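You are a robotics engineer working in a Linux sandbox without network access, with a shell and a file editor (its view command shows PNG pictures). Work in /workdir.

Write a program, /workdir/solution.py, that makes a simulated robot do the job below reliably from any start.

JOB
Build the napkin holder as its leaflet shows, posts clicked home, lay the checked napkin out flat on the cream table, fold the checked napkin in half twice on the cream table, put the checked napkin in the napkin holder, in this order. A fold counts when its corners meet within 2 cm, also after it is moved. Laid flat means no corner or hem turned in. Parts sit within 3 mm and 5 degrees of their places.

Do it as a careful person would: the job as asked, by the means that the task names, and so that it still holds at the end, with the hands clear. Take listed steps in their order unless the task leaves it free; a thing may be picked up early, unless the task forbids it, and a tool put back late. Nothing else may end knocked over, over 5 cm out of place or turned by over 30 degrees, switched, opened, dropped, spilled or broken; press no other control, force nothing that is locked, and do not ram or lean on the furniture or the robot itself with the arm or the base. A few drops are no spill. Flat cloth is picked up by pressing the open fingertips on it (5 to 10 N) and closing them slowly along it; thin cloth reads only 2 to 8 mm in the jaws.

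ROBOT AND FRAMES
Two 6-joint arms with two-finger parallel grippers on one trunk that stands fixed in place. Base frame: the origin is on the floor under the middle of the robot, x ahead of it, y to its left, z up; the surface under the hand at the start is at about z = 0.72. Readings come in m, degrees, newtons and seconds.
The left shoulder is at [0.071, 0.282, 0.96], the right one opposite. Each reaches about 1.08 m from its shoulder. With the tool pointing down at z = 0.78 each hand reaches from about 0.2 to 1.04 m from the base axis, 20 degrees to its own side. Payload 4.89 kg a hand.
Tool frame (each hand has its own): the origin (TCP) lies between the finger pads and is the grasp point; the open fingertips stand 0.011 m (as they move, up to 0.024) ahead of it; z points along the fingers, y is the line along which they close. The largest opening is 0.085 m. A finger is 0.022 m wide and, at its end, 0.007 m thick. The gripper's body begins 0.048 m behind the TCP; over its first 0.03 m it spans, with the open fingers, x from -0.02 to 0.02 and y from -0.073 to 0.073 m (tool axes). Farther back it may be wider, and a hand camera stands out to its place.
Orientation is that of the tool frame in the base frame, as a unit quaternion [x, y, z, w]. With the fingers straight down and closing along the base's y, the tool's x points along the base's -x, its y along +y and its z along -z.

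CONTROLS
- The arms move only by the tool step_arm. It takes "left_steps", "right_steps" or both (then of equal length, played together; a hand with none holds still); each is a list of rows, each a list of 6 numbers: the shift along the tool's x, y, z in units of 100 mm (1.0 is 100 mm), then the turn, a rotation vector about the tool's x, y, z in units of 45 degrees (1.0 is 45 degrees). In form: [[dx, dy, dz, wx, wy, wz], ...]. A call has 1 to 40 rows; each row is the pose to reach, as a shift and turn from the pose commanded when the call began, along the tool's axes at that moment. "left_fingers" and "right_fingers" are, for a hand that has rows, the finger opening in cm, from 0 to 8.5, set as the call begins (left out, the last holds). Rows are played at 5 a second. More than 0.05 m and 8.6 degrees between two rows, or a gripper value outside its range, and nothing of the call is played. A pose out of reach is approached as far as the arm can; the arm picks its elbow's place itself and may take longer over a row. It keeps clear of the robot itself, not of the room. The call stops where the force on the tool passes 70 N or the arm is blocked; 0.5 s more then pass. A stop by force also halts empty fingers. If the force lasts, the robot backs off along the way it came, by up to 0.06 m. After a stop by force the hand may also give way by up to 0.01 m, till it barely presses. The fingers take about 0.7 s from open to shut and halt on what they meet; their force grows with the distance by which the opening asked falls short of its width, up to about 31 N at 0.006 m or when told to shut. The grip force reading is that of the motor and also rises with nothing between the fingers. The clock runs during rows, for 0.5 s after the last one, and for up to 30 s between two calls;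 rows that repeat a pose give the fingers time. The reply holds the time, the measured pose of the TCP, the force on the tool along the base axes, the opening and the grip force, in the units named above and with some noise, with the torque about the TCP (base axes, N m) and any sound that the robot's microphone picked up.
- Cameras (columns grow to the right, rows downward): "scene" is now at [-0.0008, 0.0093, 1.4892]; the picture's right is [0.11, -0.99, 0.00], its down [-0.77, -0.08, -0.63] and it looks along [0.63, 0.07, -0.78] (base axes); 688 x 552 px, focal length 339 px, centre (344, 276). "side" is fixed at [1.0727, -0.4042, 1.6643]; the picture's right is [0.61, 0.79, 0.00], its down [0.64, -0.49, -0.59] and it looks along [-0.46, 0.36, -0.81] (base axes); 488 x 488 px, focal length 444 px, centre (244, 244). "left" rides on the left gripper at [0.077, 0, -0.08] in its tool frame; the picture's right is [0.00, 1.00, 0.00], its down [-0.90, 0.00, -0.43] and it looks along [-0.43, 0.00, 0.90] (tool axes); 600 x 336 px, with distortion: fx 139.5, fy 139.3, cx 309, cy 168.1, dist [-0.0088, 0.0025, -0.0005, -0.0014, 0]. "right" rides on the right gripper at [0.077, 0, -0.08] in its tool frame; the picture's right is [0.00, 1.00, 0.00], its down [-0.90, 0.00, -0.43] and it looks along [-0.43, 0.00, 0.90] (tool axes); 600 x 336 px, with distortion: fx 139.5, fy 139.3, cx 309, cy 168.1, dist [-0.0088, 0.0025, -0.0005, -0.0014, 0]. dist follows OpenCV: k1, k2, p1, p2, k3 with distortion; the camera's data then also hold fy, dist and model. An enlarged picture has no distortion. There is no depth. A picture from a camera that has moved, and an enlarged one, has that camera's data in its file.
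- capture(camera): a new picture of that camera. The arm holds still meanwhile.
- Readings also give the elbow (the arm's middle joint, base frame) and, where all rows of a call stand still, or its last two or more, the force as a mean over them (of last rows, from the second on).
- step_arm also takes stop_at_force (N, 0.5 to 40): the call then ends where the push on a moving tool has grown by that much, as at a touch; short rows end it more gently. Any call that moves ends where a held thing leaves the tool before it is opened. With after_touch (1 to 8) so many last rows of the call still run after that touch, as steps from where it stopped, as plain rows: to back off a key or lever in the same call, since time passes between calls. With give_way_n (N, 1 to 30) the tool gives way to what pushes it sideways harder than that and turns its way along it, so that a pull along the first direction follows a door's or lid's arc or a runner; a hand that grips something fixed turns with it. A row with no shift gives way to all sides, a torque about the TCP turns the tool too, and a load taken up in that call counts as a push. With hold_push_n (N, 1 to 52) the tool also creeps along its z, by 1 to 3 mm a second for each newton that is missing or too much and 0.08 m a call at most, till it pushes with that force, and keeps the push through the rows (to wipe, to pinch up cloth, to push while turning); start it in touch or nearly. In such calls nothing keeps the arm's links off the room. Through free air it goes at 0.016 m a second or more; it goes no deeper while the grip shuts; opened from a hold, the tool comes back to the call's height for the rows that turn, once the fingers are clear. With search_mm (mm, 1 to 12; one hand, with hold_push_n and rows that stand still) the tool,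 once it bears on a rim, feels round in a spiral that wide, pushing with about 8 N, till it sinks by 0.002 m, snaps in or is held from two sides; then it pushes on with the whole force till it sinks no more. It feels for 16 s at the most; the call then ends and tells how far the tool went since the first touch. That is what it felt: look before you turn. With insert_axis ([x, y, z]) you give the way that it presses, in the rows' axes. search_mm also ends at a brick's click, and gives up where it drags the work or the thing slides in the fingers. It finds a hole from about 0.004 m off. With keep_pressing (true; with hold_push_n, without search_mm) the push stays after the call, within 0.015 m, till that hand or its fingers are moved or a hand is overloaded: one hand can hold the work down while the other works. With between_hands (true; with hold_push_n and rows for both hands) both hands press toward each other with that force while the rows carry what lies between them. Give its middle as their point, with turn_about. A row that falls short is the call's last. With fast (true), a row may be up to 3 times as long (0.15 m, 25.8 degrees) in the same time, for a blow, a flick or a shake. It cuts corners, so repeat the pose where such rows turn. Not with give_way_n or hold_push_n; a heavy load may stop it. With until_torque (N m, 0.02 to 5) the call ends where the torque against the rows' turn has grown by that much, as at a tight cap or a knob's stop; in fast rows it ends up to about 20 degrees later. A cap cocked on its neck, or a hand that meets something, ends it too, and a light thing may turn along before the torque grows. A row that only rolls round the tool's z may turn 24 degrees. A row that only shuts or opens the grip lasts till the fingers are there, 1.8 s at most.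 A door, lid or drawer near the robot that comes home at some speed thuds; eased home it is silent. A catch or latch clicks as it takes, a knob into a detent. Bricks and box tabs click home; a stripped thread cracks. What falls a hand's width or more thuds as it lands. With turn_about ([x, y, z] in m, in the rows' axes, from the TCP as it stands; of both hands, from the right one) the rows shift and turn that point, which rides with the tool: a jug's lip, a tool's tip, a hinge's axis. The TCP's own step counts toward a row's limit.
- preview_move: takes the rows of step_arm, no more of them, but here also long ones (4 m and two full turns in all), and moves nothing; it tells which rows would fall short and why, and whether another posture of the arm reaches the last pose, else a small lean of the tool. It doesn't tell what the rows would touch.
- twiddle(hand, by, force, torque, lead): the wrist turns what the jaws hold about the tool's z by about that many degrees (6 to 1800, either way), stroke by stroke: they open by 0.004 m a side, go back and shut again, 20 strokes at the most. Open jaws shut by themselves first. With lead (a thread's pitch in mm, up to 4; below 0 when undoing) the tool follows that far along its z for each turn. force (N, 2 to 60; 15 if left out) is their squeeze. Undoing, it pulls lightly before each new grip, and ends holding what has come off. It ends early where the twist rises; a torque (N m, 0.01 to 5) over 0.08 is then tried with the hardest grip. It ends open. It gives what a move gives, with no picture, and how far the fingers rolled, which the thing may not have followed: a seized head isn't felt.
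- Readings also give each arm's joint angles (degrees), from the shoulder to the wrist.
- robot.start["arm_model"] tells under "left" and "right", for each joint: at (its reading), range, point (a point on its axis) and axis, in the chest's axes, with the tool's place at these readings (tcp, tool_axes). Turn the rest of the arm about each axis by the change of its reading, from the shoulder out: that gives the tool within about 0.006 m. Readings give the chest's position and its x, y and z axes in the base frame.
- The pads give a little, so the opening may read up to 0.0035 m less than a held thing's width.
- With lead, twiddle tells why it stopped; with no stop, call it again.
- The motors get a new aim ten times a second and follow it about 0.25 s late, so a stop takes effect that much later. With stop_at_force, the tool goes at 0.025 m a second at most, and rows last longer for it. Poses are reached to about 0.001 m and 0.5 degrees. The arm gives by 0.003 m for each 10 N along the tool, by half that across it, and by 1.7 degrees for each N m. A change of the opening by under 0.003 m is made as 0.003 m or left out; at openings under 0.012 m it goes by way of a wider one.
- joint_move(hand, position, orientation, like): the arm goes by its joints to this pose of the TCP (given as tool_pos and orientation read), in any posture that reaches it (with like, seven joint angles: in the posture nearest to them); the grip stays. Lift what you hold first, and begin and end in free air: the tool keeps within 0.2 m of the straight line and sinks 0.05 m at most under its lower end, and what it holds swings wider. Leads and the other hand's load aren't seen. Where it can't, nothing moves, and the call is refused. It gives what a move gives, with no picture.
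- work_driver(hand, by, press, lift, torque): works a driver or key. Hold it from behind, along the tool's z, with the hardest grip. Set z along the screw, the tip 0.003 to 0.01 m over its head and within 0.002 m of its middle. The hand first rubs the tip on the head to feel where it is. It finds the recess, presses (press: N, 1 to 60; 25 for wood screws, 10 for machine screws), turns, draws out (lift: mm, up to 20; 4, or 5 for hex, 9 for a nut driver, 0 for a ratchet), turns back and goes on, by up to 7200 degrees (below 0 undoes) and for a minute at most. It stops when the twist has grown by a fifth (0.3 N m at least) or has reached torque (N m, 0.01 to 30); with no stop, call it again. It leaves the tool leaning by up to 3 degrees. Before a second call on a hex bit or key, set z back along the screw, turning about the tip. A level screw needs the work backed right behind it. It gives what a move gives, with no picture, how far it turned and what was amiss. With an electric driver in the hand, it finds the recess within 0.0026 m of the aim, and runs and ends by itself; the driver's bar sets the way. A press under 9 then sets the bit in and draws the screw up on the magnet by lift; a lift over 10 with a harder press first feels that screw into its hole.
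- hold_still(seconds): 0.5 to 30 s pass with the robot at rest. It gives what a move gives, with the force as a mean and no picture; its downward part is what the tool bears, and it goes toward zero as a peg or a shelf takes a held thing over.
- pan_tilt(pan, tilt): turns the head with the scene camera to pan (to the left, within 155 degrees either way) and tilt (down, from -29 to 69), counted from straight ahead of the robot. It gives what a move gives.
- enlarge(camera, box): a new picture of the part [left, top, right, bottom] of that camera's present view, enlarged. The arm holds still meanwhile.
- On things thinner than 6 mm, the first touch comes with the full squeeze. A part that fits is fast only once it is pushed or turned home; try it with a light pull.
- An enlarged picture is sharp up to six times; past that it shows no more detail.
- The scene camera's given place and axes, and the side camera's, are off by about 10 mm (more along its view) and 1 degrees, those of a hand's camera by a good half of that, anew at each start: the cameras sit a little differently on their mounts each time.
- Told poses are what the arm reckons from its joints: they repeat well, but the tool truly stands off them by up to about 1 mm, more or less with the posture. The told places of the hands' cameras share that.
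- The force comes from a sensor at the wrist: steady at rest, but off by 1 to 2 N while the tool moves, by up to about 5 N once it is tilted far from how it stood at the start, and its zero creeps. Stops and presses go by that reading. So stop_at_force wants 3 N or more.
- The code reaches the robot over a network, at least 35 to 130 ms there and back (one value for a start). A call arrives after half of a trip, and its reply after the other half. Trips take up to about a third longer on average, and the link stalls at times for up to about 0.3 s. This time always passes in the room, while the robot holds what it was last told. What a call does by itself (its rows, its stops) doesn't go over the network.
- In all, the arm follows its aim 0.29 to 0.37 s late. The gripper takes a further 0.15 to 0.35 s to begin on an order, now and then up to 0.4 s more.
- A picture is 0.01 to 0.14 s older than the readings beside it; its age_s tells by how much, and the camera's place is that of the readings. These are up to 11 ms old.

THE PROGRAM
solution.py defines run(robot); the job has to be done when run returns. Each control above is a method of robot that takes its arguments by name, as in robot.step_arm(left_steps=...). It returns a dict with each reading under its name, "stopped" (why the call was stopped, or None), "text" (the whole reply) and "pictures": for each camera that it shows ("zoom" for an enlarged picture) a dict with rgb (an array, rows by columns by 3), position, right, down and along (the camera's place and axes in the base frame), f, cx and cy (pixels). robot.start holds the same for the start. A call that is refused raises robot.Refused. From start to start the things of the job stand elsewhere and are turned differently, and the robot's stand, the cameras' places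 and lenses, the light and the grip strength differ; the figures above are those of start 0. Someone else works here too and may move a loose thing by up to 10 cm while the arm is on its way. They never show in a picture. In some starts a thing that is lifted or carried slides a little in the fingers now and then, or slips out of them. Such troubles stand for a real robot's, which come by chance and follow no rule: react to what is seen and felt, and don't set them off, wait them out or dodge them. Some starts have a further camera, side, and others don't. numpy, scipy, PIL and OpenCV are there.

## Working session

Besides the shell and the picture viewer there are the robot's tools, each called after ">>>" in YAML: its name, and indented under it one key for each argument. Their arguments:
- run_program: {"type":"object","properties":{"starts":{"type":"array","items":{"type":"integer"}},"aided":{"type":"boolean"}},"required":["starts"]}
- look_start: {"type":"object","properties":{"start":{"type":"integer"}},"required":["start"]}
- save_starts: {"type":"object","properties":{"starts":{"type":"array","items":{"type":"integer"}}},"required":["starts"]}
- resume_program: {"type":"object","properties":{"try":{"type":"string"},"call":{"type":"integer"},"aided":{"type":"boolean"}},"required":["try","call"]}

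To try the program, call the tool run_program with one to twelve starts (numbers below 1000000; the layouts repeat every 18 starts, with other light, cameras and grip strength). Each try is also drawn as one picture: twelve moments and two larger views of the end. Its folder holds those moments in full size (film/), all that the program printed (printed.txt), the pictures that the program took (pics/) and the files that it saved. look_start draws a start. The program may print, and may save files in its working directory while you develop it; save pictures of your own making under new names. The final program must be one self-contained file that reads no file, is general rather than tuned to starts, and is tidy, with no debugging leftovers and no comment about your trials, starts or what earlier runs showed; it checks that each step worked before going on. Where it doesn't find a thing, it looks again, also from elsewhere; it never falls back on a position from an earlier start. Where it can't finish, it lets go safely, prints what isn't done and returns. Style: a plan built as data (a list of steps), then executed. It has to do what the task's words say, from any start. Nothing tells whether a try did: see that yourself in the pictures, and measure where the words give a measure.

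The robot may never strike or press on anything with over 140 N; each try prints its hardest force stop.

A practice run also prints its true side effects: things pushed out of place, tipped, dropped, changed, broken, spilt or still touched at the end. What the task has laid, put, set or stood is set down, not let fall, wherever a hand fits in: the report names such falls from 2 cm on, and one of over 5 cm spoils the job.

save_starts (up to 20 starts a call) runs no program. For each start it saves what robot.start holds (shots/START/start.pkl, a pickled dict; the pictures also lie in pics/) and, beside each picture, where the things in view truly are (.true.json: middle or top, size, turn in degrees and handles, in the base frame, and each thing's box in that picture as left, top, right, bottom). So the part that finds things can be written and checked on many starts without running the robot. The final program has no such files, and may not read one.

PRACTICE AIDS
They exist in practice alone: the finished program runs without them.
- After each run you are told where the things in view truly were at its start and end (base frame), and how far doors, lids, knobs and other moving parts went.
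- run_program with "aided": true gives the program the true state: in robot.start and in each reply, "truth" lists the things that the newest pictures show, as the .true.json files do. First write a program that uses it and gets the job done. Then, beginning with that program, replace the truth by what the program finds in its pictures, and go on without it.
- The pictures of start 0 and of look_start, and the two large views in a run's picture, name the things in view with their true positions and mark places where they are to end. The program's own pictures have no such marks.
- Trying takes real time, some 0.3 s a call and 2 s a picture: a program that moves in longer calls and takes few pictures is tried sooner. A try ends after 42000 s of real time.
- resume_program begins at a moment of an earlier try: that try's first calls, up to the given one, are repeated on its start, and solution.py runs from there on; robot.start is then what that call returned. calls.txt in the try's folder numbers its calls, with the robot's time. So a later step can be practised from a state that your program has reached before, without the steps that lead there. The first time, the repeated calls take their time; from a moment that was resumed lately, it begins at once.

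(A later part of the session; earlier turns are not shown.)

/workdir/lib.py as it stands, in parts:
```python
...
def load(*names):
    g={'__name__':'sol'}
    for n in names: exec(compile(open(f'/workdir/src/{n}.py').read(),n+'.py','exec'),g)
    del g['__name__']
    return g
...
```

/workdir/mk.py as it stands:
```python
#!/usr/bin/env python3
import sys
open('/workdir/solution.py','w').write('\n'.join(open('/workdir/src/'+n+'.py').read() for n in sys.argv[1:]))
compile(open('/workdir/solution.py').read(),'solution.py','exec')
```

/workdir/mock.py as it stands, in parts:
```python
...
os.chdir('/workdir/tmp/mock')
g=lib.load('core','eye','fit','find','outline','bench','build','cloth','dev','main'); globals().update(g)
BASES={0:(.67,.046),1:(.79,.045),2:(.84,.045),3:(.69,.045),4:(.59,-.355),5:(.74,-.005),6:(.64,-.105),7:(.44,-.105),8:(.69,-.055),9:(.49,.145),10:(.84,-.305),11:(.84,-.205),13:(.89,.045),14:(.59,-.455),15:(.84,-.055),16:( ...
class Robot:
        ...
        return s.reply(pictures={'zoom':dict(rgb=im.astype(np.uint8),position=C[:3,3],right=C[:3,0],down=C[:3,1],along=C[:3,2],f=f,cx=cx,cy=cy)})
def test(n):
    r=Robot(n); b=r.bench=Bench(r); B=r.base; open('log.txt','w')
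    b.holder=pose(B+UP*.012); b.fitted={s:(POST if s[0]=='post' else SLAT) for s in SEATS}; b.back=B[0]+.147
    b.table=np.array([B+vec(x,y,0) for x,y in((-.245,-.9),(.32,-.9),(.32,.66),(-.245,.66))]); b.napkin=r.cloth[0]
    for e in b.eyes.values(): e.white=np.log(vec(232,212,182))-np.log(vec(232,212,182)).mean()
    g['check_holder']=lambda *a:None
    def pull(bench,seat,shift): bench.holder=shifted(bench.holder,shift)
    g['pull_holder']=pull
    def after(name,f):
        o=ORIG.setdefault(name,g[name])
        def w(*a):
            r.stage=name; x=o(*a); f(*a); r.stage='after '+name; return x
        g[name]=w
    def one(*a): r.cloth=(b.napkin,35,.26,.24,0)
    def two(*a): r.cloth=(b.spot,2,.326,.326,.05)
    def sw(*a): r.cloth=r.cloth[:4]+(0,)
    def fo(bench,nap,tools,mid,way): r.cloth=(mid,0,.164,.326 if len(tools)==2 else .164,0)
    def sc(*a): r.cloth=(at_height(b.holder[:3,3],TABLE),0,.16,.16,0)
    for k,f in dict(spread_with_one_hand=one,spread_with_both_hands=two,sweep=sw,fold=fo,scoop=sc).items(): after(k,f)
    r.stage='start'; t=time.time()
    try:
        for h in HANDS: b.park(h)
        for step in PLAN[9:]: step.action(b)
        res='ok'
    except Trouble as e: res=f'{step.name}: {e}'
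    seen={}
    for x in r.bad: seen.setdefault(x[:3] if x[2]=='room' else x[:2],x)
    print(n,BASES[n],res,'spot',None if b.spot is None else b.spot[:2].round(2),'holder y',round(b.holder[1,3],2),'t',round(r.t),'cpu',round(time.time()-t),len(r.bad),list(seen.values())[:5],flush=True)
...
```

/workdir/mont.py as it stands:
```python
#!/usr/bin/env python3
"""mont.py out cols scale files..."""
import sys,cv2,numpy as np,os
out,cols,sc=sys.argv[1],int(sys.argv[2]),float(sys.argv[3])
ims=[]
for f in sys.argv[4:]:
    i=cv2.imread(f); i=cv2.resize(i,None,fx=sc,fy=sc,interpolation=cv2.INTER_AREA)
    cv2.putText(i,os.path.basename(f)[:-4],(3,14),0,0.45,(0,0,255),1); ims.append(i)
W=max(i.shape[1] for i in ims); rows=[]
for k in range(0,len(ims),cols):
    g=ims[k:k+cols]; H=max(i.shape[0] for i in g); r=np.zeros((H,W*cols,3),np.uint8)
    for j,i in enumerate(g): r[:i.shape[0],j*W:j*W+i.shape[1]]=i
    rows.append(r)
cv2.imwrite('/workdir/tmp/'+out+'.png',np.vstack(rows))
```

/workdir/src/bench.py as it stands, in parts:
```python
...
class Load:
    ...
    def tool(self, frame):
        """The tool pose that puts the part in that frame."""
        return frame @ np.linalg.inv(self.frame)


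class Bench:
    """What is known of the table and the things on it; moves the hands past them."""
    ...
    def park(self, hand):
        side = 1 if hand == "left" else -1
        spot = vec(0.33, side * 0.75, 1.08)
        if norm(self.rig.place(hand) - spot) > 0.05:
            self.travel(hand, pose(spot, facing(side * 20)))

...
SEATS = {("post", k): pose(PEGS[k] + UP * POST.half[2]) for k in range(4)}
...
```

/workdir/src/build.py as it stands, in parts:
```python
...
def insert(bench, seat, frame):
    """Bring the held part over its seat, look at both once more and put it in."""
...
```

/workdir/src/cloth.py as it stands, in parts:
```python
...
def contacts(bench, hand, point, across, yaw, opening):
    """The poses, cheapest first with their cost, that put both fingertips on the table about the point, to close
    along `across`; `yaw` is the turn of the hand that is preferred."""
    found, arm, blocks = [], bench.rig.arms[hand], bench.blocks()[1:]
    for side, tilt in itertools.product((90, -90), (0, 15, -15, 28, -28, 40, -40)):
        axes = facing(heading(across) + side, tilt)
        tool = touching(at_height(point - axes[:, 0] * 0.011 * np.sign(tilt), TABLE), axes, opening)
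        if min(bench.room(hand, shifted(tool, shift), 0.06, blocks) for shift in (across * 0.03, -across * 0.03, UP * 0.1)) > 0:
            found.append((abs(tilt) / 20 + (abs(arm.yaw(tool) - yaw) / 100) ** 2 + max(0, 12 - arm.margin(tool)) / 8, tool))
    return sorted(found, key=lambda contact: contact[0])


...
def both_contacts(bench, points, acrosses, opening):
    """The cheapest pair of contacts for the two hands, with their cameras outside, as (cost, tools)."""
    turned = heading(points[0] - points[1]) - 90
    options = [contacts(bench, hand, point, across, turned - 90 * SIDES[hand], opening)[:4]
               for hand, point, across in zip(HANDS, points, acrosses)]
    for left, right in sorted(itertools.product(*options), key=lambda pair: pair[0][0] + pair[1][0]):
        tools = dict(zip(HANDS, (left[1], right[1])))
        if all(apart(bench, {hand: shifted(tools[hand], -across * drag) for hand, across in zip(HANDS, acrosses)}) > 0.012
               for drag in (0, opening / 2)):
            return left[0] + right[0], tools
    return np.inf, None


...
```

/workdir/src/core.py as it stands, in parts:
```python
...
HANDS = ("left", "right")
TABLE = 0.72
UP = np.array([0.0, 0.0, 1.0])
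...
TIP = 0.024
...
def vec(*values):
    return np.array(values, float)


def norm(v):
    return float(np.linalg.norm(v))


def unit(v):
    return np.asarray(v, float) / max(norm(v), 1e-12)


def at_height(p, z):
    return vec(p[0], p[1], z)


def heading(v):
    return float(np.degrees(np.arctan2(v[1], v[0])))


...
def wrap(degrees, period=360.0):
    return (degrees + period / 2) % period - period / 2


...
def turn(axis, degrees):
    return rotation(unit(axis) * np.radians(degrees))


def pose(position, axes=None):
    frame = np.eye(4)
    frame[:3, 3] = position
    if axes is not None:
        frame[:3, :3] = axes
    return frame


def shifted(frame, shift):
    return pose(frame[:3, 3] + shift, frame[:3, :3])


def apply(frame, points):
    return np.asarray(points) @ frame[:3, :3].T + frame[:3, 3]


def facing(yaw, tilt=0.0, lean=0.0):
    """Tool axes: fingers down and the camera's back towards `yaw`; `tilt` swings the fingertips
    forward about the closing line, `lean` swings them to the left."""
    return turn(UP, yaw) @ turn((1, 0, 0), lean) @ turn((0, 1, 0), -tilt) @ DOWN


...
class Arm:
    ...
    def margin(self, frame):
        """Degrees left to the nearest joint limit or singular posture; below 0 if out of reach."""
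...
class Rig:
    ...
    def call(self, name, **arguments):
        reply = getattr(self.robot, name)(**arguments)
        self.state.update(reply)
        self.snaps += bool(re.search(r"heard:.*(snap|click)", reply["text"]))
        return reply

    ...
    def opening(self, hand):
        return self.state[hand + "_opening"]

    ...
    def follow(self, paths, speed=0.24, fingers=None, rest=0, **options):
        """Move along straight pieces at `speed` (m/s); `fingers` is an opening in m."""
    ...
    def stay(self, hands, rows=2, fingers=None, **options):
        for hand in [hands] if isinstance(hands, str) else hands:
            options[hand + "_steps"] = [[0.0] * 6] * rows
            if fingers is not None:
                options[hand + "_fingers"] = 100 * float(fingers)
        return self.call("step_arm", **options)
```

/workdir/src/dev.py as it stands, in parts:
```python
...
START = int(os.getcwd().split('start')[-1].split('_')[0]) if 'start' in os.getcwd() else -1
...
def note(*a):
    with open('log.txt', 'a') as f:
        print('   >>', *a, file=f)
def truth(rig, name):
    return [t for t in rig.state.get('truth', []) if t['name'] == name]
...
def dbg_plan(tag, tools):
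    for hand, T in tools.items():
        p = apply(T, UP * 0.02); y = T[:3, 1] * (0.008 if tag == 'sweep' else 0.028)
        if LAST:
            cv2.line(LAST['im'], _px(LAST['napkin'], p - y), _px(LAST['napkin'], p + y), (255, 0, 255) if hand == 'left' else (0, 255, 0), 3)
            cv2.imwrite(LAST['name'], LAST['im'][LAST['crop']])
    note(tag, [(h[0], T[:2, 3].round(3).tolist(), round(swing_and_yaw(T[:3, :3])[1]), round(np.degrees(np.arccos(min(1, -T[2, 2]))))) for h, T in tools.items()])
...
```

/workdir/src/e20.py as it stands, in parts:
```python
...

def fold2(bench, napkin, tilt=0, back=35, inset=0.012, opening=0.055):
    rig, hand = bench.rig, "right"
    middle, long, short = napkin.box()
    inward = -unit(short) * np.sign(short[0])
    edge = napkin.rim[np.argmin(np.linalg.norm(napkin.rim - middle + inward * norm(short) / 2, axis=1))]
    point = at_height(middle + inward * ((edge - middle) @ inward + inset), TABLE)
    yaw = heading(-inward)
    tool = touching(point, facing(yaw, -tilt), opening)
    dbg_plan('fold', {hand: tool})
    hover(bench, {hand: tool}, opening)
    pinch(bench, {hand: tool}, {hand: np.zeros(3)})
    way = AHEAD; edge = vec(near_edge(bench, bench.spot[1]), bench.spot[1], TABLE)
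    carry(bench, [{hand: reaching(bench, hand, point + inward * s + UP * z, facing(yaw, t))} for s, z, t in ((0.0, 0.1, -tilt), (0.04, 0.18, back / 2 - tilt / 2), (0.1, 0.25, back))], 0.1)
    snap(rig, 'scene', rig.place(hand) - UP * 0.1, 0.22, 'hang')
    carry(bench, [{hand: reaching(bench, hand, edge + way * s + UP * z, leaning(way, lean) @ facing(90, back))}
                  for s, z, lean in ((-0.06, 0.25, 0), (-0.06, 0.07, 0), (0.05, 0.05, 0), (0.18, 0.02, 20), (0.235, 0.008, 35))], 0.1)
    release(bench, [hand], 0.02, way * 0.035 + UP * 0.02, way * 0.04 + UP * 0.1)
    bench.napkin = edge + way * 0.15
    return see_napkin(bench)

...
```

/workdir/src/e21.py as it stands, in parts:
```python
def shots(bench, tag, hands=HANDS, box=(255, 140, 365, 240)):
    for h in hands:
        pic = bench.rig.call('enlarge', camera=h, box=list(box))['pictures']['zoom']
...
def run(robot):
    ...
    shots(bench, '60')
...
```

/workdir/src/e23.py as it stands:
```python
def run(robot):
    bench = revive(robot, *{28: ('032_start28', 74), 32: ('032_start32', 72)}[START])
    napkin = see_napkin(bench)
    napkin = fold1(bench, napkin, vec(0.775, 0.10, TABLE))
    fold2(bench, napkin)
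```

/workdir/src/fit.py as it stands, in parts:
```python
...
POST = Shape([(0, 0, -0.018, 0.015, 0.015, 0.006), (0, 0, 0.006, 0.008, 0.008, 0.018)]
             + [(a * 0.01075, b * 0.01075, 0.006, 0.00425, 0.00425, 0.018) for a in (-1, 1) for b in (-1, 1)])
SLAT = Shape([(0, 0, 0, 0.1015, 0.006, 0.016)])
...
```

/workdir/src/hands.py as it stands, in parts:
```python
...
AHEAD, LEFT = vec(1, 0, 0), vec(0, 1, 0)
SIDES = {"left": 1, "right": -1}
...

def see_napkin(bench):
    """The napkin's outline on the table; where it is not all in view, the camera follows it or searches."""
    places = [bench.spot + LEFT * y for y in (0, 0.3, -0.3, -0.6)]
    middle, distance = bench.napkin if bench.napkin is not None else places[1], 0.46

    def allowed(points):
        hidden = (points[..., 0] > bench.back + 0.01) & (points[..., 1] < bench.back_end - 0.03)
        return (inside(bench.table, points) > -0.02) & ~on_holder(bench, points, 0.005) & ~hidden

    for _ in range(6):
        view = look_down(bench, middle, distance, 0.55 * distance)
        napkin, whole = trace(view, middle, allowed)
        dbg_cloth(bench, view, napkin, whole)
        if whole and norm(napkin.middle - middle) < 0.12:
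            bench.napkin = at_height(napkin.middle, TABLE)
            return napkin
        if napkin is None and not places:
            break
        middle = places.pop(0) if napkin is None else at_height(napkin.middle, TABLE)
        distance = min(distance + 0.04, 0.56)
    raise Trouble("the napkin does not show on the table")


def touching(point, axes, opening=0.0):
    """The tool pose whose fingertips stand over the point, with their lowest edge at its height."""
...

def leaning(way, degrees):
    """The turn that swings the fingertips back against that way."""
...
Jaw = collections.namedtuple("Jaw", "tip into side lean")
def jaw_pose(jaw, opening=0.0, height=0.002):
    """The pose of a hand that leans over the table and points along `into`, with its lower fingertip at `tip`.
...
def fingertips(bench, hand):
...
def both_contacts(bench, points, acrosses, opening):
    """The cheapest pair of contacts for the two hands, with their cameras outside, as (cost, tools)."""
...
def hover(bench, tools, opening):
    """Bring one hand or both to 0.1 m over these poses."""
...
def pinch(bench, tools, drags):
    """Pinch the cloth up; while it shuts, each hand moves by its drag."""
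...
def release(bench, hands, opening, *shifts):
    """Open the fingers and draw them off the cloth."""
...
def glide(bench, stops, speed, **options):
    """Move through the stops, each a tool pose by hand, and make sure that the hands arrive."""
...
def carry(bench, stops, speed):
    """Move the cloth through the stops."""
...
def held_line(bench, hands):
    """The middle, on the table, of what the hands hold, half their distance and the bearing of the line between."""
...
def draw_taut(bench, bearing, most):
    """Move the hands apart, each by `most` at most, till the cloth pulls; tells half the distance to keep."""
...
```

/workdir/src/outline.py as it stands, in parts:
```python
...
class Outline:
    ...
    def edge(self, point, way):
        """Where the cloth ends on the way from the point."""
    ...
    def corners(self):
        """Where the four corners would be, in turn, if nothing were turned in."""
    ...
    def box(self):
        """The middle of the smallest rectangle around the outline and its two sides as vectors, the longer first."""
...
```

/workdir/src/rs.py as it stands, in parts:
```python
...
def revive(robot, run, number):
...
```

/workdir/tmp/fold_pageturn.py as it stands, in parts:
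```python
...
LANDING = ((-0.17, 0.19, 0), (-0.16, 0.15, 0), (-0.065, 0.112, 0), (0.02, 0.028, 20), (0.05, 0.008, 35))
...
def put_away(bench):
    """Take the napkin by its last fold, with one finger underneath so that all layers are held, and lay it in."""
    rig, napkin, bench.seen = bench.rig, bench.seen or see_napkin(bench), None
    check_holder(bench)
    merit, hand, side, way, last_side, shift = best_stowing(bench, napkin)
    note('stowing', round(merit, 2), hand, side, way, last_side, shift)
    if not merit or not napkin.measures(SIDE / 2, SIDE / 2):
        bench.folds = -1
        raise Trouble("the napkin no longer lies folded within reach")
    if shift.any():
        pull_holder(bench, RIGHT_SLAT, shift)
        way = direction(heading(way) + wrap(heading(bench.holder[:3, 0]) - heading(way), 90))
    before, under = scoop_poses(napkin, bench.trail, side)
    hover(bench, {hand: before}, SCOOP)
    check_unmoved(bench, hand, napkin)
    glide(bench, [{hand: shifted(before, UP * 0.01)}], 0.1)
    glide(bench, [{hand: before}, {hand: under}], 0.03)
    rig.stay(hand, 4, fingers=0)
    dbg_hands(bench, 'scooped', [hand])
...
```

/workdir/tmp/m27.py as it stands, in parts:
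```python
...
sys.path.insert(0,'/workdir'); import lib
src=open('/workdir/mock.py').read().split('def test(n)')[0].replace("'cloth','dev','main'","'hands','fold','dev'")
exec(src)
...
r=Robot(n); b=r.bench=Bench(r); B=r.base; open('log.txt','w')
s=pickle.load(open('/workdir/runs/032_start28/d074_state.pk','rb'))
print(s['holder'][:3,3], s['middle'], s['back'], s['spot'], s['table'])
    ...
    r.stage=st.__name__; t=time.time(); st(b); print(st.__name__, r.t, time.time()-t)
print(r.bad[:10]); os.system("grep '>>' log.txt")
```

View /workdir/tmp/out.png

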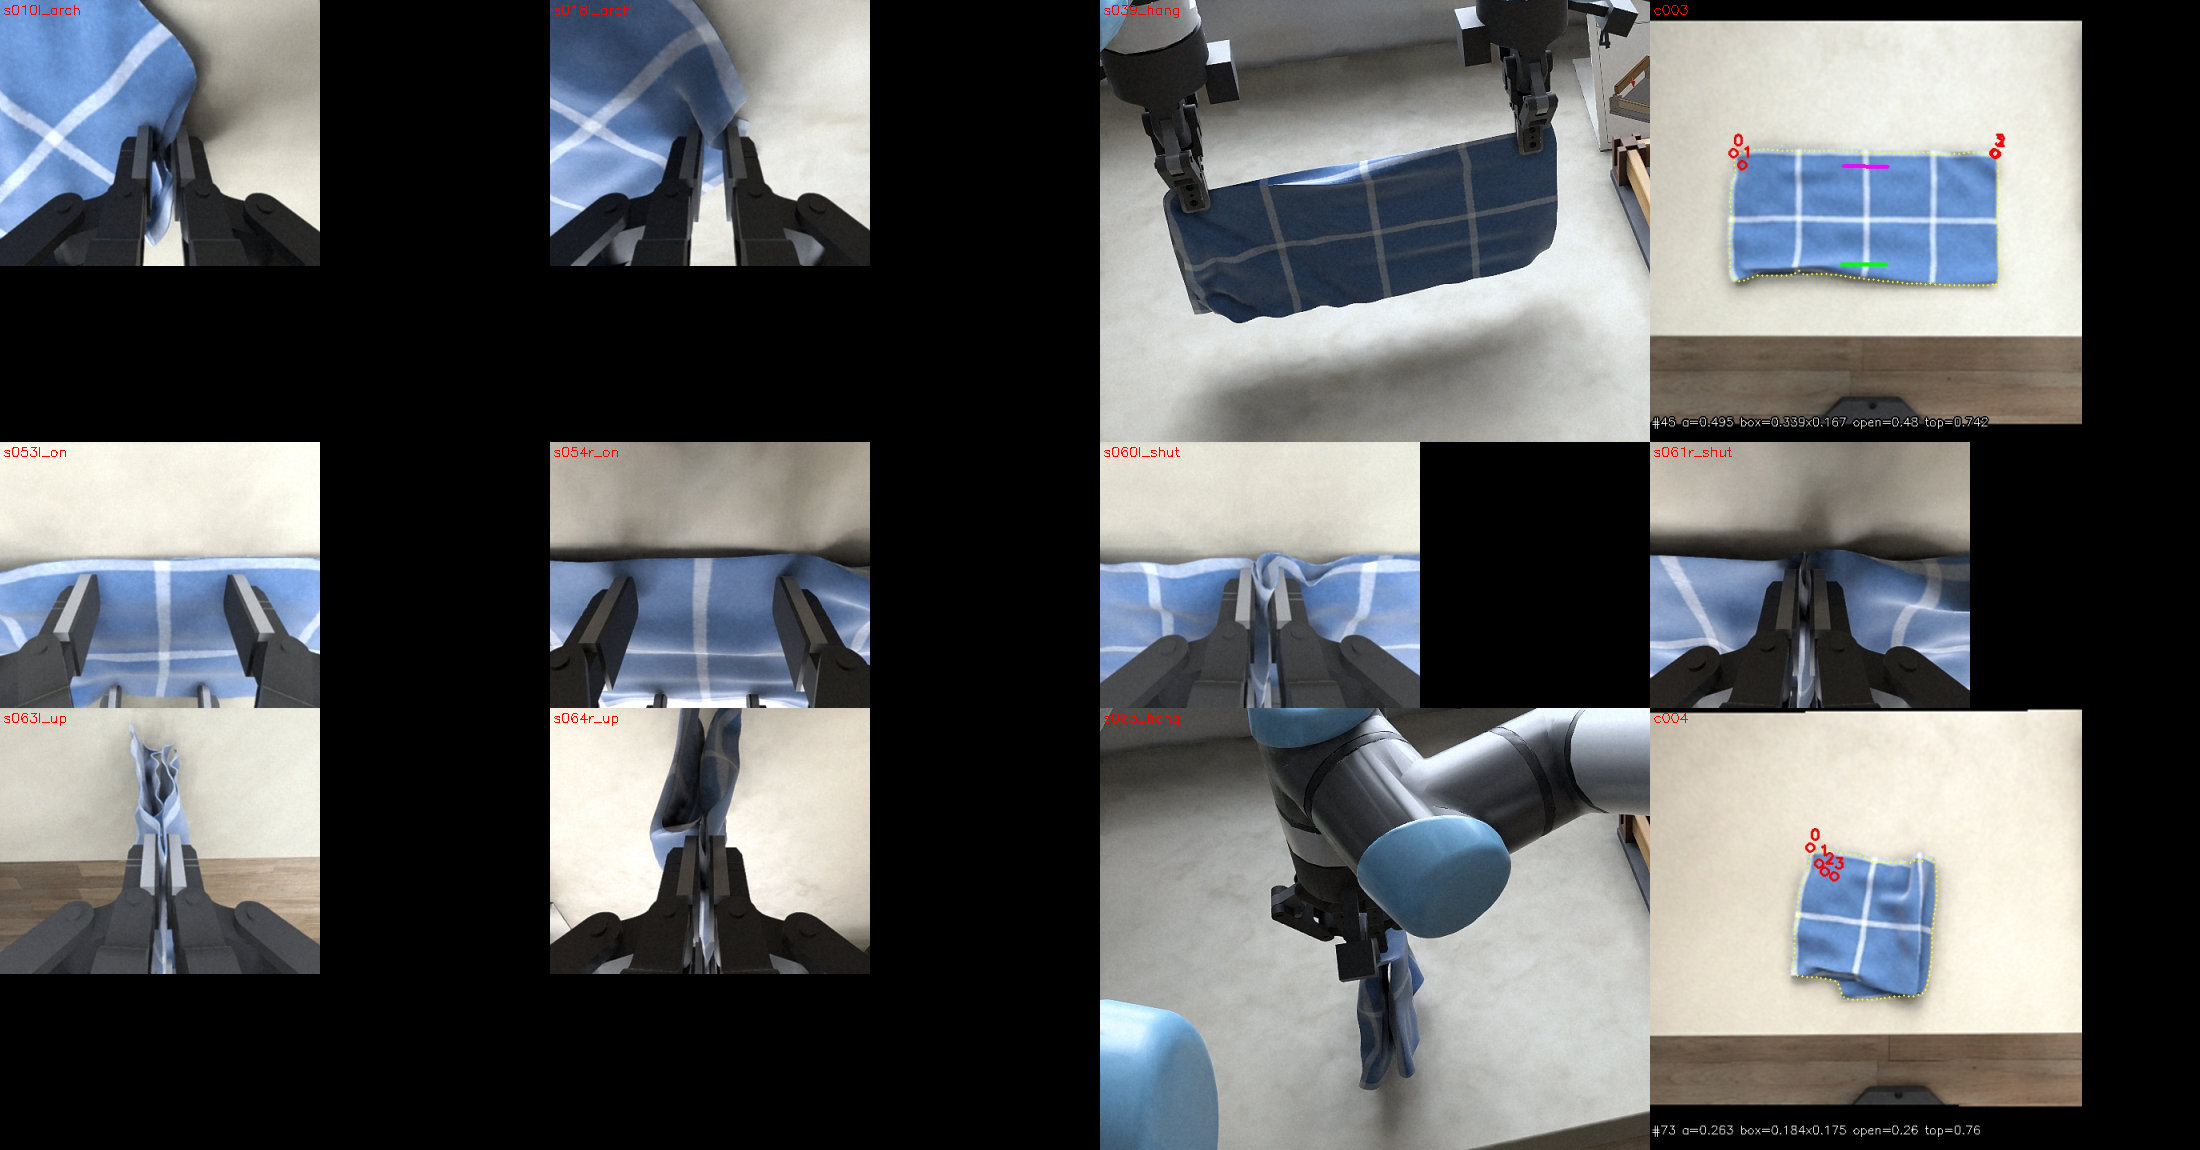

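```bash
cd /workdir && cp src/fold.py tmp/fold_pageturn.py && cat > src/e28.py <<'EOF'
RUN = int(os.path.basename(os.getcwd())[:3]) if START >= 0 else 54
def state(bench, tag, hands=(), box=(235, 120, 385, 260)):
    rig = bench.rig
    for h in hands or ['left']:
        pic = rig.call('enlarge', camera=h, box=list(box))['pictures']['zoom']
        if hands: cv2.imwrite(f's{rig.n:03d}{h[0]}_{tag}.jpg', pic['rgb'][:, 100:-100, ::-1])
        t = truth(rig, 'checked napkin')
    if t:
        c = np.array(t[0]['own_corners'])
        note(tag, ((c - (0, 0, TABLE)) * 1000).round().astype(int).tolist(), 'd', [round(1000 * norm(c[i] - c[j])) for i, j in ((0, 1), (1, 2), (2, 3), (3, 0), (0, 2), (1, 3))], 'o', [rig.opening(h) for h in HANDS])
def swung(tools, middle, way, path):
    tips = [apply(tools[h], UP * TIP) for h in HANDS]
    turned = turn(UP, wrap(heading(way) + 90 - heading(tips[0] - tips[1]), 180))
    return [{h: pose(middle + way * s + UP * z, leaning(way, lean) @ turned) @ shifted(tools[h], -(tips[0] + tips[1]) / 2) for h in HANDS} for s, z, lean in path]
def here(bench): return {h: bench.rig.tool(h) for h in HANDS}
def strip_corners(napkin):
    middle, long, short = napkin.box(); long, short = long * np.sign(long[0]) / 2, short * np.sign(short[1]) / 2
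    def corner(a, b):
        p = middle + long * a * 0.82 + short * b * 0.65
        return at_height(napkin.edge(p, long * a) + napkin.edge(p, short * b) - p, TABLE)
    return [corner(-1, 1), corner(1, 1), corner(1, -1), corner(-1, -1)]
def line_tools(bench, napkin, bite, inset=0.015):
    a, b, c, d = strip_corners(napkin); mid = (a + b + c + d) / 4
    ends = [at_height(napkin.edge(mid, e - mid), TABLE) for e in ((a + b) / 2, (c + d) / 2)]; inward = unit(ends[1] - ends[0]) * inset
    return both_contacts(bench, (ends[0] + inward, ends[1] - inward), [unit(b - a), unit(c - d)], bite)[1]
def gather(bench, tools, push, to=0.008):
    rig = bench.rig
    rig.follow({h: [shifted(t, UP * 0.025)] for h, t in tools.items()}, speed=0.12)
    rig.follow({h: [shifted(t, UP * 0.003)] for h, t in tools.items()}, speed=0.025, stop_at_force=6)
    rig.stay(HANDS, 5, hold_push_n=push)
    note('load', [(rig.state[h + '_ft_force'], rig.state[h + '_wrist_torque']) for h in HANDS])
    state(bench, 'on', HANDS)
    rig.stay(HANDS, 5, fingers=to, hold_push_n=push)
def run(robot):
    bench = revive(robot, '032_start28', 74); rig = bench.rig
    bite, push, twice = [(0.06, 6, False), (0.06, 14, False), (0.045, 10, False), (0.06, 10, True)][RUN % 4 - 2]
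    note('variant', bite, push, twice)
    napkin = see_napkin(bench)
    c = napkin.corners - napkin.corners.mean(0)
    A, B, C, D = [napkin.corners[np.argmax(c @ vec(x, y, 0))] for x, y in ((-1, 1), (1, 1), (1, -1), (-1, -1))]
    ends = (B + C) / 2, (A + D) / 2; inward = unit(ends[1] - ends[0]) * 0.03
    tools = {h: touching(at_height(p - AHEAD * 0.01, TABLE), facing(heading(-inward), 27), 0.06) for h, p in zip(HANDS, (ends[0] + inward, ends[1] - inward))}
    dbg_plan('fold', tools); hover(bench, tools, 0.06)
    pinch(bench, tools, {h: np.zeros(3) for h in HANDS})
    glide(bench, [{h: shifted(rig.tool(h), UP * 0.18) for h in HANDS}], 0.12)
    draw_taut(bench, held_line(bench, HANDS)[2], 0.008); state(bench, 'hang1')
    bench.napkin = vec(0.785, 0.06, TABLE)
    carry(bench, swung(here(bench), bench.napkin + UP * 0.004, -LEFT, LANDING), 0.1)
    release(bench, HANDS, 0.02, vec(0, -0.035, 0.02), vec(0, -0.05, 0.12))
    bench.park('right')
    napkin = see_napkin(bench)
    tools = line_tools(bench, napkin, bite); dbg_plan('fold', tools); hover(bench, tools, bite)
    if twice:
        gather(bench, tools, push, 0.03); state(bench, 'half', HANDS)
        glide(bench, [{h: shifted(rig.tool(h), UP * 0.008) for h in HANDS}], 0.05)
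        release(bench, HANDS, 0.05, UP * 0.1)
        napkin = see_napkin(bench)
        tools = line_tools(bench, napkin, bite); dbg_plan('fold', tools); hover(bench, tools, bite)
    gather(bench, tools, push)
    rig.stay(HANDS, 3, fingers=0); state(bench, 'shut', HANDS)
    glide(bench, [{h: shifted(rig.tool(h), UP * 0.18) for h in HANDS}], 0.1)
    state(bench, 'hang2', HANDS); note('tips', [fingertips(bench, h) - (0, 0, TABLE) for h in HANDS])
    bench.napkin = vec(0.74, 0.06, TABLE); held = here(bench)
    stops = swung(held, bench.napkin, -AHEAD, LANDING)
    carry(bench, stops[:3], 0.1); state(bench, 'touched')
    carry(bench, stops[3:], 0.1); state(bench, 'landed', ['left'])
    release(bench, HANDS, 0.025, vec(-0.035, 0, 0.02), vec(-0.05, 0, 0.12))
    napkin = see_napkin(bench)
    middle, *sides = napkin.box(); into = max(sides, key=lambda s: abs(s[0])); into = unit(into) * np.sign(into[0]); across = np.cross(UP, into)
    def jaws(depth):
        return {h: jaw_pose(Jaw(napkin.edge(middle + across * side * 0.06, -into) + across * side * 0.003 + into * depth, turn(UP, -6 * side) @ into, -side, 52), 0.045, 0.0015) for h, side in SIDES.items()}
    hover(bench, jaws(-0.03), 0.045)
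    glide(bench, [{h: shifted(t, UP * 0.01) for h, t in jaws(-0.03).items()}], 0.1)
    glide(bench, [jaws(-0.03), jaws(0.025)], 0.03); state(bench, 'under', HANDS)
    rig.stay(HANDS, 5, fingers=0); state(bench, 'scooped', HANDS)
    held, start = here(bench), held_line(bench, HANDS)[0]
    glide(bench, swung(held, start, -into, ((-0.005, 0.06, -10), (-0.05, 0.14, -27), (-0.07, 0.2, -37))), 0.1); state(bench, 'hang3', HANDS)
    glide(bench, swung(held, bench.napkin, -AHEAD, [(s, z + 0.004, lean * 0.5 - 45) for s, z, lean in LANDING]), 0.1); state(bench, 'landed3')
    release(bench, HANDS, 0.02, vec(-0.012, 0, 0.04), vec(-0.012, 0, 0.12))
    see_napkin(bench)
EOF
sed -i 's/(0, 15, -15, 28, -28, 40, -40)):/(0, 8, -8, 15, -15, 28, -28, 40, -40)):/; s/opening)\[:4\]/opening)[:6]/' src/hands.py
cat > tmp/m28.py <<'EOF'
import sys,os,pickle,time,traceback
sys.path.insert(0,'/workdir'); import lib
src=open('/workdir/mock.py').read().split('def test(n)')[0].replace("'cloth','dev','main'","'hands','fold','dev','rs','%s'"%sys.argv[1])
exec(src)
r=Robot(10); open('log.txt','w')
s=pickle.load(open('/workdir/runs/032_start28/d074_state.pk','rb'))
def rev(*a):
    b=r.bench=Bench(r)
    b.holder=s['holder']; b.fitted={k:(POST if k[0]=='post' else SLAT) for k in SEATS}; b.back,b.back_end=s['back']; b.table=s['table']; b.spot=s['spot']; b.napkin=at_height(s['middle'],TABLE)
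    for e in b.eyes.values(): e.white=np.log(vec(232,212,182))-np.log(vec(232,212,182)).mean()
    for h in HANDS: b.park(h)
    return b
g['revive']=rev; g['check_holder']=lambda *a:None
def pull(bench,seat,shift): bench.holder=shifted(bench.holder,shift)
g['pull_holder']=pull
r.stage='x'; o=g['see_napkin']; shapes=iter(eval(sys.argv[2]))
def see(bench):
    r.cloth=(bench.napkin,*next(shapes),0); r.stage+='x'; return o(bench)
g['see_napkin']=see
Robot.reply0=Robot.reply
Robot.reply=lambda s,**k: dict(s.reply0(**k),left_wrist_torque=0,right_wrist_torque=0)
g['run'](r); print(r.t,len(r.bad),r.bad[::3][:14]); os.system("grep '>>' log.txt")
EOF
python3 tmp/m28.py e28 "[(3,.333,.333),(1,.333,.166),(0,.166,.166),(0,.166,.166)]"
```

```text
Traceback (most recent call last):
  File "/workdir/tmp/m28.py", line 22, in <module>
    g['run'](r); print(r.t,len(r.bad),r.bad[::3][:14]); os.system("grep '>>' log.txt")
    ~~~~~~~~^^^
  File "e28.py", line 51, in run
  File "/workdir/tmp/m28.py", line 18, in see
    r.cloth=(bench.napkin,*next(shapes),0); r.stage+='x'; return o(bench)
                                                                 ~^^^^^^^
  File "hands.py", line 41, in see_napkin
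  File "hands.py", line 23, in look_down
  File "bench.py", line 120, in travel
sol.Trouble: no free way for the left hand
```

```bash
cd /workdir && python3 - <<'EOF'
import re
s=open('tmp/m28.py').read()
s=s.replace("g['run'](r); print(","try: g['run'](r)\nexcept Trouble: traceback.print_exc(limit=-3); print({h:(r.T[h][:3,3],r.bench.rig.arms[h].margin(r.T[h])) for h in HANDS})\nprint(")
open('tmp/m28.py','w').write(s)
EOF
python3 tmp/m28.py e28 "[(3,.333,.333),(1,.333,.166),(0,.166,.166),(0,.166,.166)]"
```

```text
   >> variant 0.06 6 False
   >> cloth 1 #4 a=0.999 box=0.332x0.331 gap=0.005 sq=1  
   >> fold [('l', [0.917, -0.003], 3, 27), ('r', [0.646, -0.017], 3, 27)]
   >> pinch [(0.002, 0), (0.002, 0)]
   >> span 0.271 0.279
{'left': (array([ 0.9136, -0.0523,  0.8695]), -90.0), 'right': (array([ 0.33, -0.75,  1.08]), 54.661121531784445)}
44.6 13 [('xx', 'left', [0.91, -0.0, 0.75], -90), ('xx', 'left', [0.91, -0.0, 0.75], -90), ('xx', 'left', [0.91, -0.04, 0.77], -90), ('xx', 'left', [0.91, -0.04, 0.82], -90), ('xx', 'left', [0.91, -0.05, 0.87], -90)]Traceback (most recent call last):
  File "hands.py", line 41, in see_napkin
  File "hands.py", line 23, in look_down
  File "bench.py", line 120, in travel
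sol.Trouble: no free way for the left hand
```

```bash
cd /workdir && sed -i 's/bench.napkin = vec(0.785, 0.06, TABLE)/bench.napkin = vec(0.785, 0.04, TABLE)/; s/UP \* 0.004, -LEFT, LANDING/UP * 0.004, LEFT, [(s + 0.0 * z, z, l) for s, z, l in LANDING]/; s/vec(0, -0.035, 0.02), vec(0, -0.05, 0.12)/vec(0, 0.035, 0.02), vec(0, 0.05, 0.12)/; s/vec(0.74, 0.06, TABLE)/vec(0.74, 0.04, TABLE)/' src/e28.py; python3 tmp/m28.py e28 "[(3,.333,.333),(1,.333,.166),(0,.166,.166),(0,.166,.166)]"; grep -n "way\b" src/e23.py src/e21.py | head; grep -n "step_arm" runs/043_start28/log.txt | sed -n 8,14p | cut -c1-260
```

```text
   >> variant 0.06 6 False
   >> cloth 1 #4 a=0.999 box=0.332x0.331 gap=0.005 sq=1  
   >> fold [('l', [0.917, -0.003], 3, 27), ('r', [0.646, -0.017], 3, 27)]
   >> pinch [(0.002, 0), (0.002, 0)]
   >> span 0.271 0.279
   >> cloth 2 #22 a=0.498 box=0.330x0.165  
   >> fold [('l', [0.784, 0.105], -89, 0), ('r', [0.786, -0.015], 91, 8)]
   >> load [([0, 0, 0], 0), ([0, 0, 0], 0)]
   >> tips [array([0.7838, 0.1051, 0.178 ]), array([ 0.7863, -0.0112,  0.1796])]
   >> cloth 3 #47 a=0.250 box=0.164x0.164  
   >> cloth 4 #68 a=0.250 box=0.164x0.164  
119.6 16 [('xx', 'left', [0.92, -0.09, 0.93], -90), ('xx', 'left', [0.91, -0.13, 0.92], -90), ('xx', 'left', [0.91, -0.1, 0.89], -3), ('xxx', 'right', [0.91, -0.02, 0.93], -90), ('xxx', 'left', [0.9, 0.1, 0.91], -1), ('xxxx', 'right', [0.91, -0.02, 0.94], -90)]
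11:#9 t=1129.3 real=21 step_arm {'stop_at_force': 6, 'left_steps': 5, 'right_steps': 5} | l [0.9369, -0.002, 0.7437] F[-0.5, 0.6, 1.0] o=0.0605 g=0.0 | r [0.6671, -0.015, 0.7441] F[0.7, 0.9, 0.3] o=0.0605 g=0.0 
12:#10 t=1130.8 real=26 step_arm {'hold_push_n': 6, 'left_steps': 4, 'right_steps': 4} | l [0.9387, -0.0018, 0.7424] F[-1.0, 0.9, 4.0] o=0.0608 g=0.5 | r [0.6688, -0.0149, 0.7422] F[-0.6, 0.1, 5.9] o=0.0608 g=0.6 
13:#11 t=1134.2 real=42 step_arm {'hold_push_n': 6, 'left_steps': 2, 'left_fingers': 0.0, 'right_steps': 2, 'right_fingers': 0.0} | l [0.9381, -0.0023, 0.7467] F[-0.9, 1.3, 7.2] o=0.0024 g=27.9 | r [0.6678, -0.0147, 0.7467] F[0.3, 2.7, 7.0] o=0.0019 g=27.5 
16:#12 t=1136.5 real=53 step_arm {'left_steps': 8, 'right_steps': 8} | l [0.9379, -0.0018, 0.9226] F[-1.1, 0.6, 0.4] o=0.0024 g=27.3 | r [0.6683, -0.0157, 0.9223] F[0.7, 0.8, -0.3] o=0.0019 g=27.3 
17:#13 t=1137.9 real=59 step_arm {'stop_at_force': 3, 'left_steps': 3, 'right_steps': 3} | l [0.9439, -0.0013, 0.922] F[-2.2, 0.5, 0.7] o=0.0024 g=27.7 | r [0.6624, -0.0156, 0.9233] F[2.4, 0.6, -0.6] o=0.0019 g=27.3 stopped in row 3 (right hand): the force on 
18:#14 t=1143.2 real=87 step_arm {'left_steps': 23, 'right_steps': 23} | l [0.9181, 0.1432, 0.747] F[-2.1, 0.3, 0.9] o=0.0024 g=28.0 | r [0.6359, 0.1439, 0.7468] F[3.0, 2.6, -0.4] o=0.0019 g=27.9 
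19:#15 t=1145.4 real=94 step_arm {'left_steps': 5, 'left_fingers': 2.0, 'right_steps': 5, 'right_fingers': 2.0} | l [0.9196, 0.1432, 0.7483] F[-0.4, 0.4, 3.1] o=0.0203 g=0.2 | r [0.636, 0.1439, 0.748] F[2.5, 2.5, 2.7] o=0.0203 g=0.0 
```

```bash
cd /workdir && python3 - <<'EOF'
s=open('src/e28.py').read()
s=s.replace("vec(0.785, 0.04, TABLE)","vec(0.785, 0.10, TABLE)").replace("vec(0.74, 0.04, TABLE)","vec(0.735, 0.07, TABLE)")
s=s.replace("[(s + 0.0 * z, z, l) for s, z, l in LANDING]","LANDING").replace("inset=0.015","inset=0.012")
s=s.replace("stops = swung(held, bench.napkin, -AHEAD, LANDING)","stops = swung(held, bench.napkin, -AHEAD, [(s, z, max(l, 22)) for s, z, l in LANDING])")
s=s.replace("lean * 0.5 - 45","-28")
open('src/e28.py','w').write(s)
EOF
python3 tmp/m28.py e28 "[(3,.333,.333),(1,.333,.166),(0,.166,.166),(0,.166,.166)]" | tail -4;  ./mk.py core eye fit find outline bench build hands fold dev rs e28
```

```text
   >> tips [array([0.7838, 0.1681, 0.178 ]), array([0.7864, 0.0458, 0.1796])]
   >> cloth 3 #47 a=0.250 box=0.164x0.164  
   >> cloth 4 #68 a=0.250 box=0.164x0.164  
119.00000000000001 0 []
```

>>> resume_program:
  try: "032_start28"
  call: 514
  aided: true

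```text
start 28: the program ran to its end; ended at 1246 s after 69 calls; force stops 0; side effects: none; picture: runs/054_start28/film.png
truly, at the start (base frame, m): oak slat middle [0.68, -0.293, 0.736], turned -88.0 degrees; oak slat middle [0.626, -0.261, 0.736], turned -96.0 degrees; oak slat middle [0.819, -0.468, 0.736], turned -6.0 degrees; oak slat middle [0.829, -0.65, 0.736], turned -43.0 degrees; grooved post middle [0.691, -0.556, 0.735], turned -12.0 degrees; grooved post middle [0.809, -0.534, 0.735], turned -86.0 degrees; grooved post middle [0.64, -0.457, 0.735], turned 176.0 degrees; grooved post middle [0.655, -0.703, 0.735], turned 157.0 degrees; checked napkin middle [0.83, 0.104, 0.741], its own corners [[0.788, 0.104, 0.735], [0.884, 0.021, 0.722], [0.775, 0.104, 0.765], [0.743, 0.212, 0.721]], 16% lying open; cream table top [0.935, -0.62, 0.72], turned -90.0 degrees; napkin holder top [0.84, -0.305, 0.732], turned -90.0 degrees
truly, at the end (base frame, m): oak slat middle [0.839, -0.499, 0.76], turned 1.0 degrees; oak slat middle [0.837, -0.278, 0.76], turned 1.0 degrees; oak slat middle [0.948, -0.386, 0.76], turned -89.0 degrees; oak slat middle [0.729, -0.389, 0.76], turned -89.0 degrees; grooved post middle [0.73, -0.5, 0.756], turned -89.0 degrees; grooved post middle [0.95, -0.497, 0.756], turned -179.0 degrees; grooved post middle [0.948, -0.277, 0.756], turned -179.0 degrees; grooved post middle [0.728, -0.28, 0.756], turned 90.0 degrees; checked napkin middle [0.77, 0.063, 0.726], its own corners [[0.854, -0.021, 0.721], [0.846, -0.009, 0.721], [0.836, -0.016, 0.721], [0.84, -0.022, 0.725]], 25% lying open; cream table top [0.935, -0.62, 0.72], turned -90.0 degrees; napkin holder top [0.839, -0.388, 0.732], turned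 -89.0 degrees
```

>>> resume_program:
  try: "032_start28"
  call: 514
  aided: true

```text
start 28: the program ran to its end; ended at 1247 s after 69 calls; force stops 0; side effects: none; picture: runs/055_start28/film.png
truly, at the start (base frame, m): oak slat middle [0.68, -0.293, 0.736], turned -88.0 degrees; oak slat middle [0.626, -0.261, 0.736], turned -96.0 degrees; oak slat middle [0.819, -0.468, 0.736], turned -6.0 degrees; oak slat middle [0.829, -0.65, 0.736], turned -43.0 degrees; grooved post middle [0.691, -0.556, 0.735], turned -12.0 degrees; grooved post middle [0.809, -0.534, 0.735], turned -86.0 degrees; grooved post middle [0.64, -0.457, 0.735], turned 176.0 degrees; grooved post middle [0.655, -0.703, 0.735], turned 157.0 degrees; checked napkin middle [0.83, 0.104, 0.741], its own corners [[0.788, 0.104, 0.735], [0.884, 0.021, 0.722], [0.775, 0.104, 0.765], [0.743, 0.212, 0.721]], 16% lying open; cream table top [0.935, -0.62, 0.72], turned -90.0 degrees; napkin holder top [0.84, -0.305, 0.732], turned -90.0 degrees
truly, at the end (base frame, m): oak slat middle [0.839, -0.499, 0.76], turned 1.0 degrees; oak slat middle [0.837, -0.278, 0.76], turned 1.0 degrees; oak slat middle [0.948, -0.386, 0.76], turned -89.0 degrees; oak slat middle [0.729, -0.389, 0.76], turned -89.0 degrees; grooved post middle [0.73, -0.5, 0.756], turned -89.0 degrees; grooved post middle [0.95, -0.497, 0.756], turned -179.0 degrees; grooved post middle [0.948, -0.277, 0.756], turned -179.0 degrees; grooved post middle [0.728, -0.28, 0.756], turned 90.0 degrees; checked napkin middle [0.777, 0.065, 0.725], its own corners [[0.856, -0.019, 0.721], [0.857, -0.004, 0.721], [0.849, -0.016, 0.721], [0.848, -0.017, 0.729]], 24% lying open; cream table top [0.935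, -0.62, 0.72], turned -90.0 degrees; napkin holder top [0.839, -0.388, 0.732], turned -89.0 degrees
```

```bash
cd /workdir; for r in 054 055; do d=runs/${r}_start28; stat -c '%y' $d/c001.jpg $d/log.txt; grep -E ">> " $d/log.txt | grep -v ">> pic" | cut -c7-230; done; ./mont.py out 7 0.62 $(ls -tr runs/054_start28/c0*.jpg runs/054_start28/s[0-9]*)
```

```text
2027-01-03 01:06:25.076726363 +0000
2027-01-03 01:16:35.452578801 +0000
variant 0.06 6 False
cloth 1 #3 a=1.010 box=0.338x0.336 gap=0.006 sq=1 open=0.97 top=0.738  d=[323, 326, 329, 329, 469, 456] z=[9, 18, 1, 1]
fold [('l', [0.917, -0.002], 3, 27), ('r', [0.647, -0.016], 3, 27)]
pinch [(0.0019, 21.4), (0.0024, 24.8)]
span 0.272 0.283
hang1 [[959, 23, 37], [651, -1, 45], [640, -3, 43], [959, -21, 38]] d [309, 11, 320, 44, 320, 309] o [0.0019, 0.0024]
cloth 2 #21 a=0.488 box=0.342x0.160 open=0.48 top=0.736  d=[328, 11, 327, 8, 335, 320] z=[1, 1, 1, 3]
fold [('l', [0.791, 0.15], -91, 0), ('r', [0.792, 0.03], 90, 8)]
load [([-0.7, 1.4, 6.5], [-0.1, 0.11, -0.01]), ([0.0, -0.4, 6.7], [-0.07, -0.03, -0.02])]
on [[955, 9, 1], [632, 18, 1], [627, 10, 1], [948, 10, 2]] d [323, 9, 321, 7, 328, 316] o [0.0605, 0.0592]
shut [[935, 16, 1], [652, 22, 1], [648, 17, 1], [927, 16, 2]] d [283, 6, 279, 8, 287, 275] o [0.0032, 0.0099]
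hang2 [[789, 27, 29], [791, 24, 43], [794, 15, 46], [818, 20, 48]] d [14, 10, 25, 35, 21, 28] o [0.0032, 0.0029]
tips [array([0.791 , 0.1513, 0.1785]), array([0.7912, 0.0348, 0.1802])]
touched [[877, 0, 1], [852, -2, 1], [846, -15, 1], [864, -8, 1]] d [25, 14, 19, 15, 34, 13] o [0.0032, 0.0029]
landed [[836, 1, 2], [820, -3, 1], [816, -15, 1], [821, -6, 6]] d [17, 13, 11, 17, 26, 6] o [0.0032, 0.0035]
cloth 3 #46 a=0.255 box=0.174x0.167 open=0.26 top=0.74  d=[17, 12, 11, 18, 26, 7] z=[1, 1, 1, 7]
under [[850, -7, 1], [833, -10, 1], [828, -23, 1], [835, -14, 7]] d [17, 14, 13, 18, 27, 7] o [0.0451, 0.0451]
scooped [[856, -9, 1], [838, -12, 1], [834, -24, 1], [841, -16, 6]] d [18, 13, 12, 17, 27, 7] o [0.0013, 0.0019]
hang3 [[778, -17, 39], [779, -8, 49], [780, -10, 47], [808, -11, 56]] d [13, 3, 29, 35, 11, 30] o [0.0013, 0.0019]
landed3 [[853, -21, 1], [845, -10, 1], [836, -16, 1], [839, -22, 5]] d [14, 11, 8, 15, 18, 14] o [0.0016, 0.0019]
cloth 4 #67 a=0.253 box=0.177x0.167 open=0.25 top=0.745  d=[14, 12, 8, 15, 19, 15] z=[1, 1, 1, 5]
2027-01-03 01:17:54.778021853 +0000
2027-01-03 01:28:42.860551294 +0000
variant 0.06 14 False
cloth 1 #3 a=1.008 box=0.338x0.335 gap=0.006 sq=1 open=0.97 top=0.738  d=[323, 326, 329, 329, 469, 456] z=[9, 18, 1, 1]
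fold [('l', [0.918, -0.002], 3, 27), ('r', [0.647, -0.016], 3, 27)]
pinch [(0.0019, 20.8), (0.0032, 21.0)]
span 0.27 0.282
hang1 [[957, 26, 39], [649, -1, 45], [639, -5, 42], [961, -17, 39]] d [309, 11, 322, 43, 320, 312] o [0.0019, 0.0029]
cloth 2 #21 a=0.487 box=0.344x0.158 open=0.48 top=0.733  d=[328, 6, 327, 7, 334, 321] z=[1, 1, 1, 2]
fold [('l', [0.793, 0.15], -91, 0), ('r', [0.792, 0.032], 90, 8)]
load [([-2.2, 1.2, 14.0], [-0.03, 0.14, 0.01]), ([0.6, -1.4, 13.9], [-0.21, 0.23, 0.0])]
on [[959, 11, 1], [631, 15, 1], [625, 13, 1], [952, 10, 2]] d [328, 6, 327, 7, 334, 321] o [0.0605, 0.0611]
shut [[928, 8, 1], [655, 20, 1], [652, 16, 1], [922, 9, 2]] d [273, 5, 270, 6, 276, 267] o [0.0032, 0.008]
hang2 [[795, 20, 30], [795, 22, 37], [796, 17, 36], [820, 17, 43]] d [7, 5, 25, 28, 7, 26] o [0.0032, 0.0029]
tips [array([0.7948, 0.1498, 0.1742]), array([0.7933, 0.0359, 0.1734])]
touched [[868, -7, 1], [850, -5, 1], [848, -11, 1], [863, -8, 1]] d [18, 6, 15, 5, 20, 13] o [0.0032, 0.0029]
landed [[830, -7, 3], [820, -7, 2], [818, -13, 1], [820, -8, 7]] d [10, 6, 8, 11, 14, 5] o [0.0032, 0.0032]
cloth 3 #46 a=0.245 box=0.170x0.160 open=0.24 top=0.742  d=[10, 7, 8, 10, 13, 4] z=[3, 2, 1, 6]
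under [[848, -6, 3], [837, -6, 2], [836, -13, 1], [839, -7, 5]] d [11, 7, 8, 9, 14, 4] o [0.0451, 0.0448]
scooped [[859, -3, 3], [849, -3, 1], [847, -10, 1], [851, -4, 5]] d [10, 7, 8, 8, 14, 5] o [0.0008, 0.0016]
hang3 [[770, -12, 34], [769, -2, 36], [770, -12, 39], [791, -9, 42]] d [10, 10, 21, 23, 5, 24] o [0.0003, 0.0016]
landed3 [[855, -19, 1], [856, -4, 1], [849, -16, 1], [847, -17, 9]] d [15, 14, 8, 11, 7, 18] o [0.0003, 0.0016]
cloth 4 #67 a=0.246 box=0.172x0.168 open=0.24 top=0.741  d=[15, 14, 8, 11, 8, 18] z=[1, 1, 1, 9]
```

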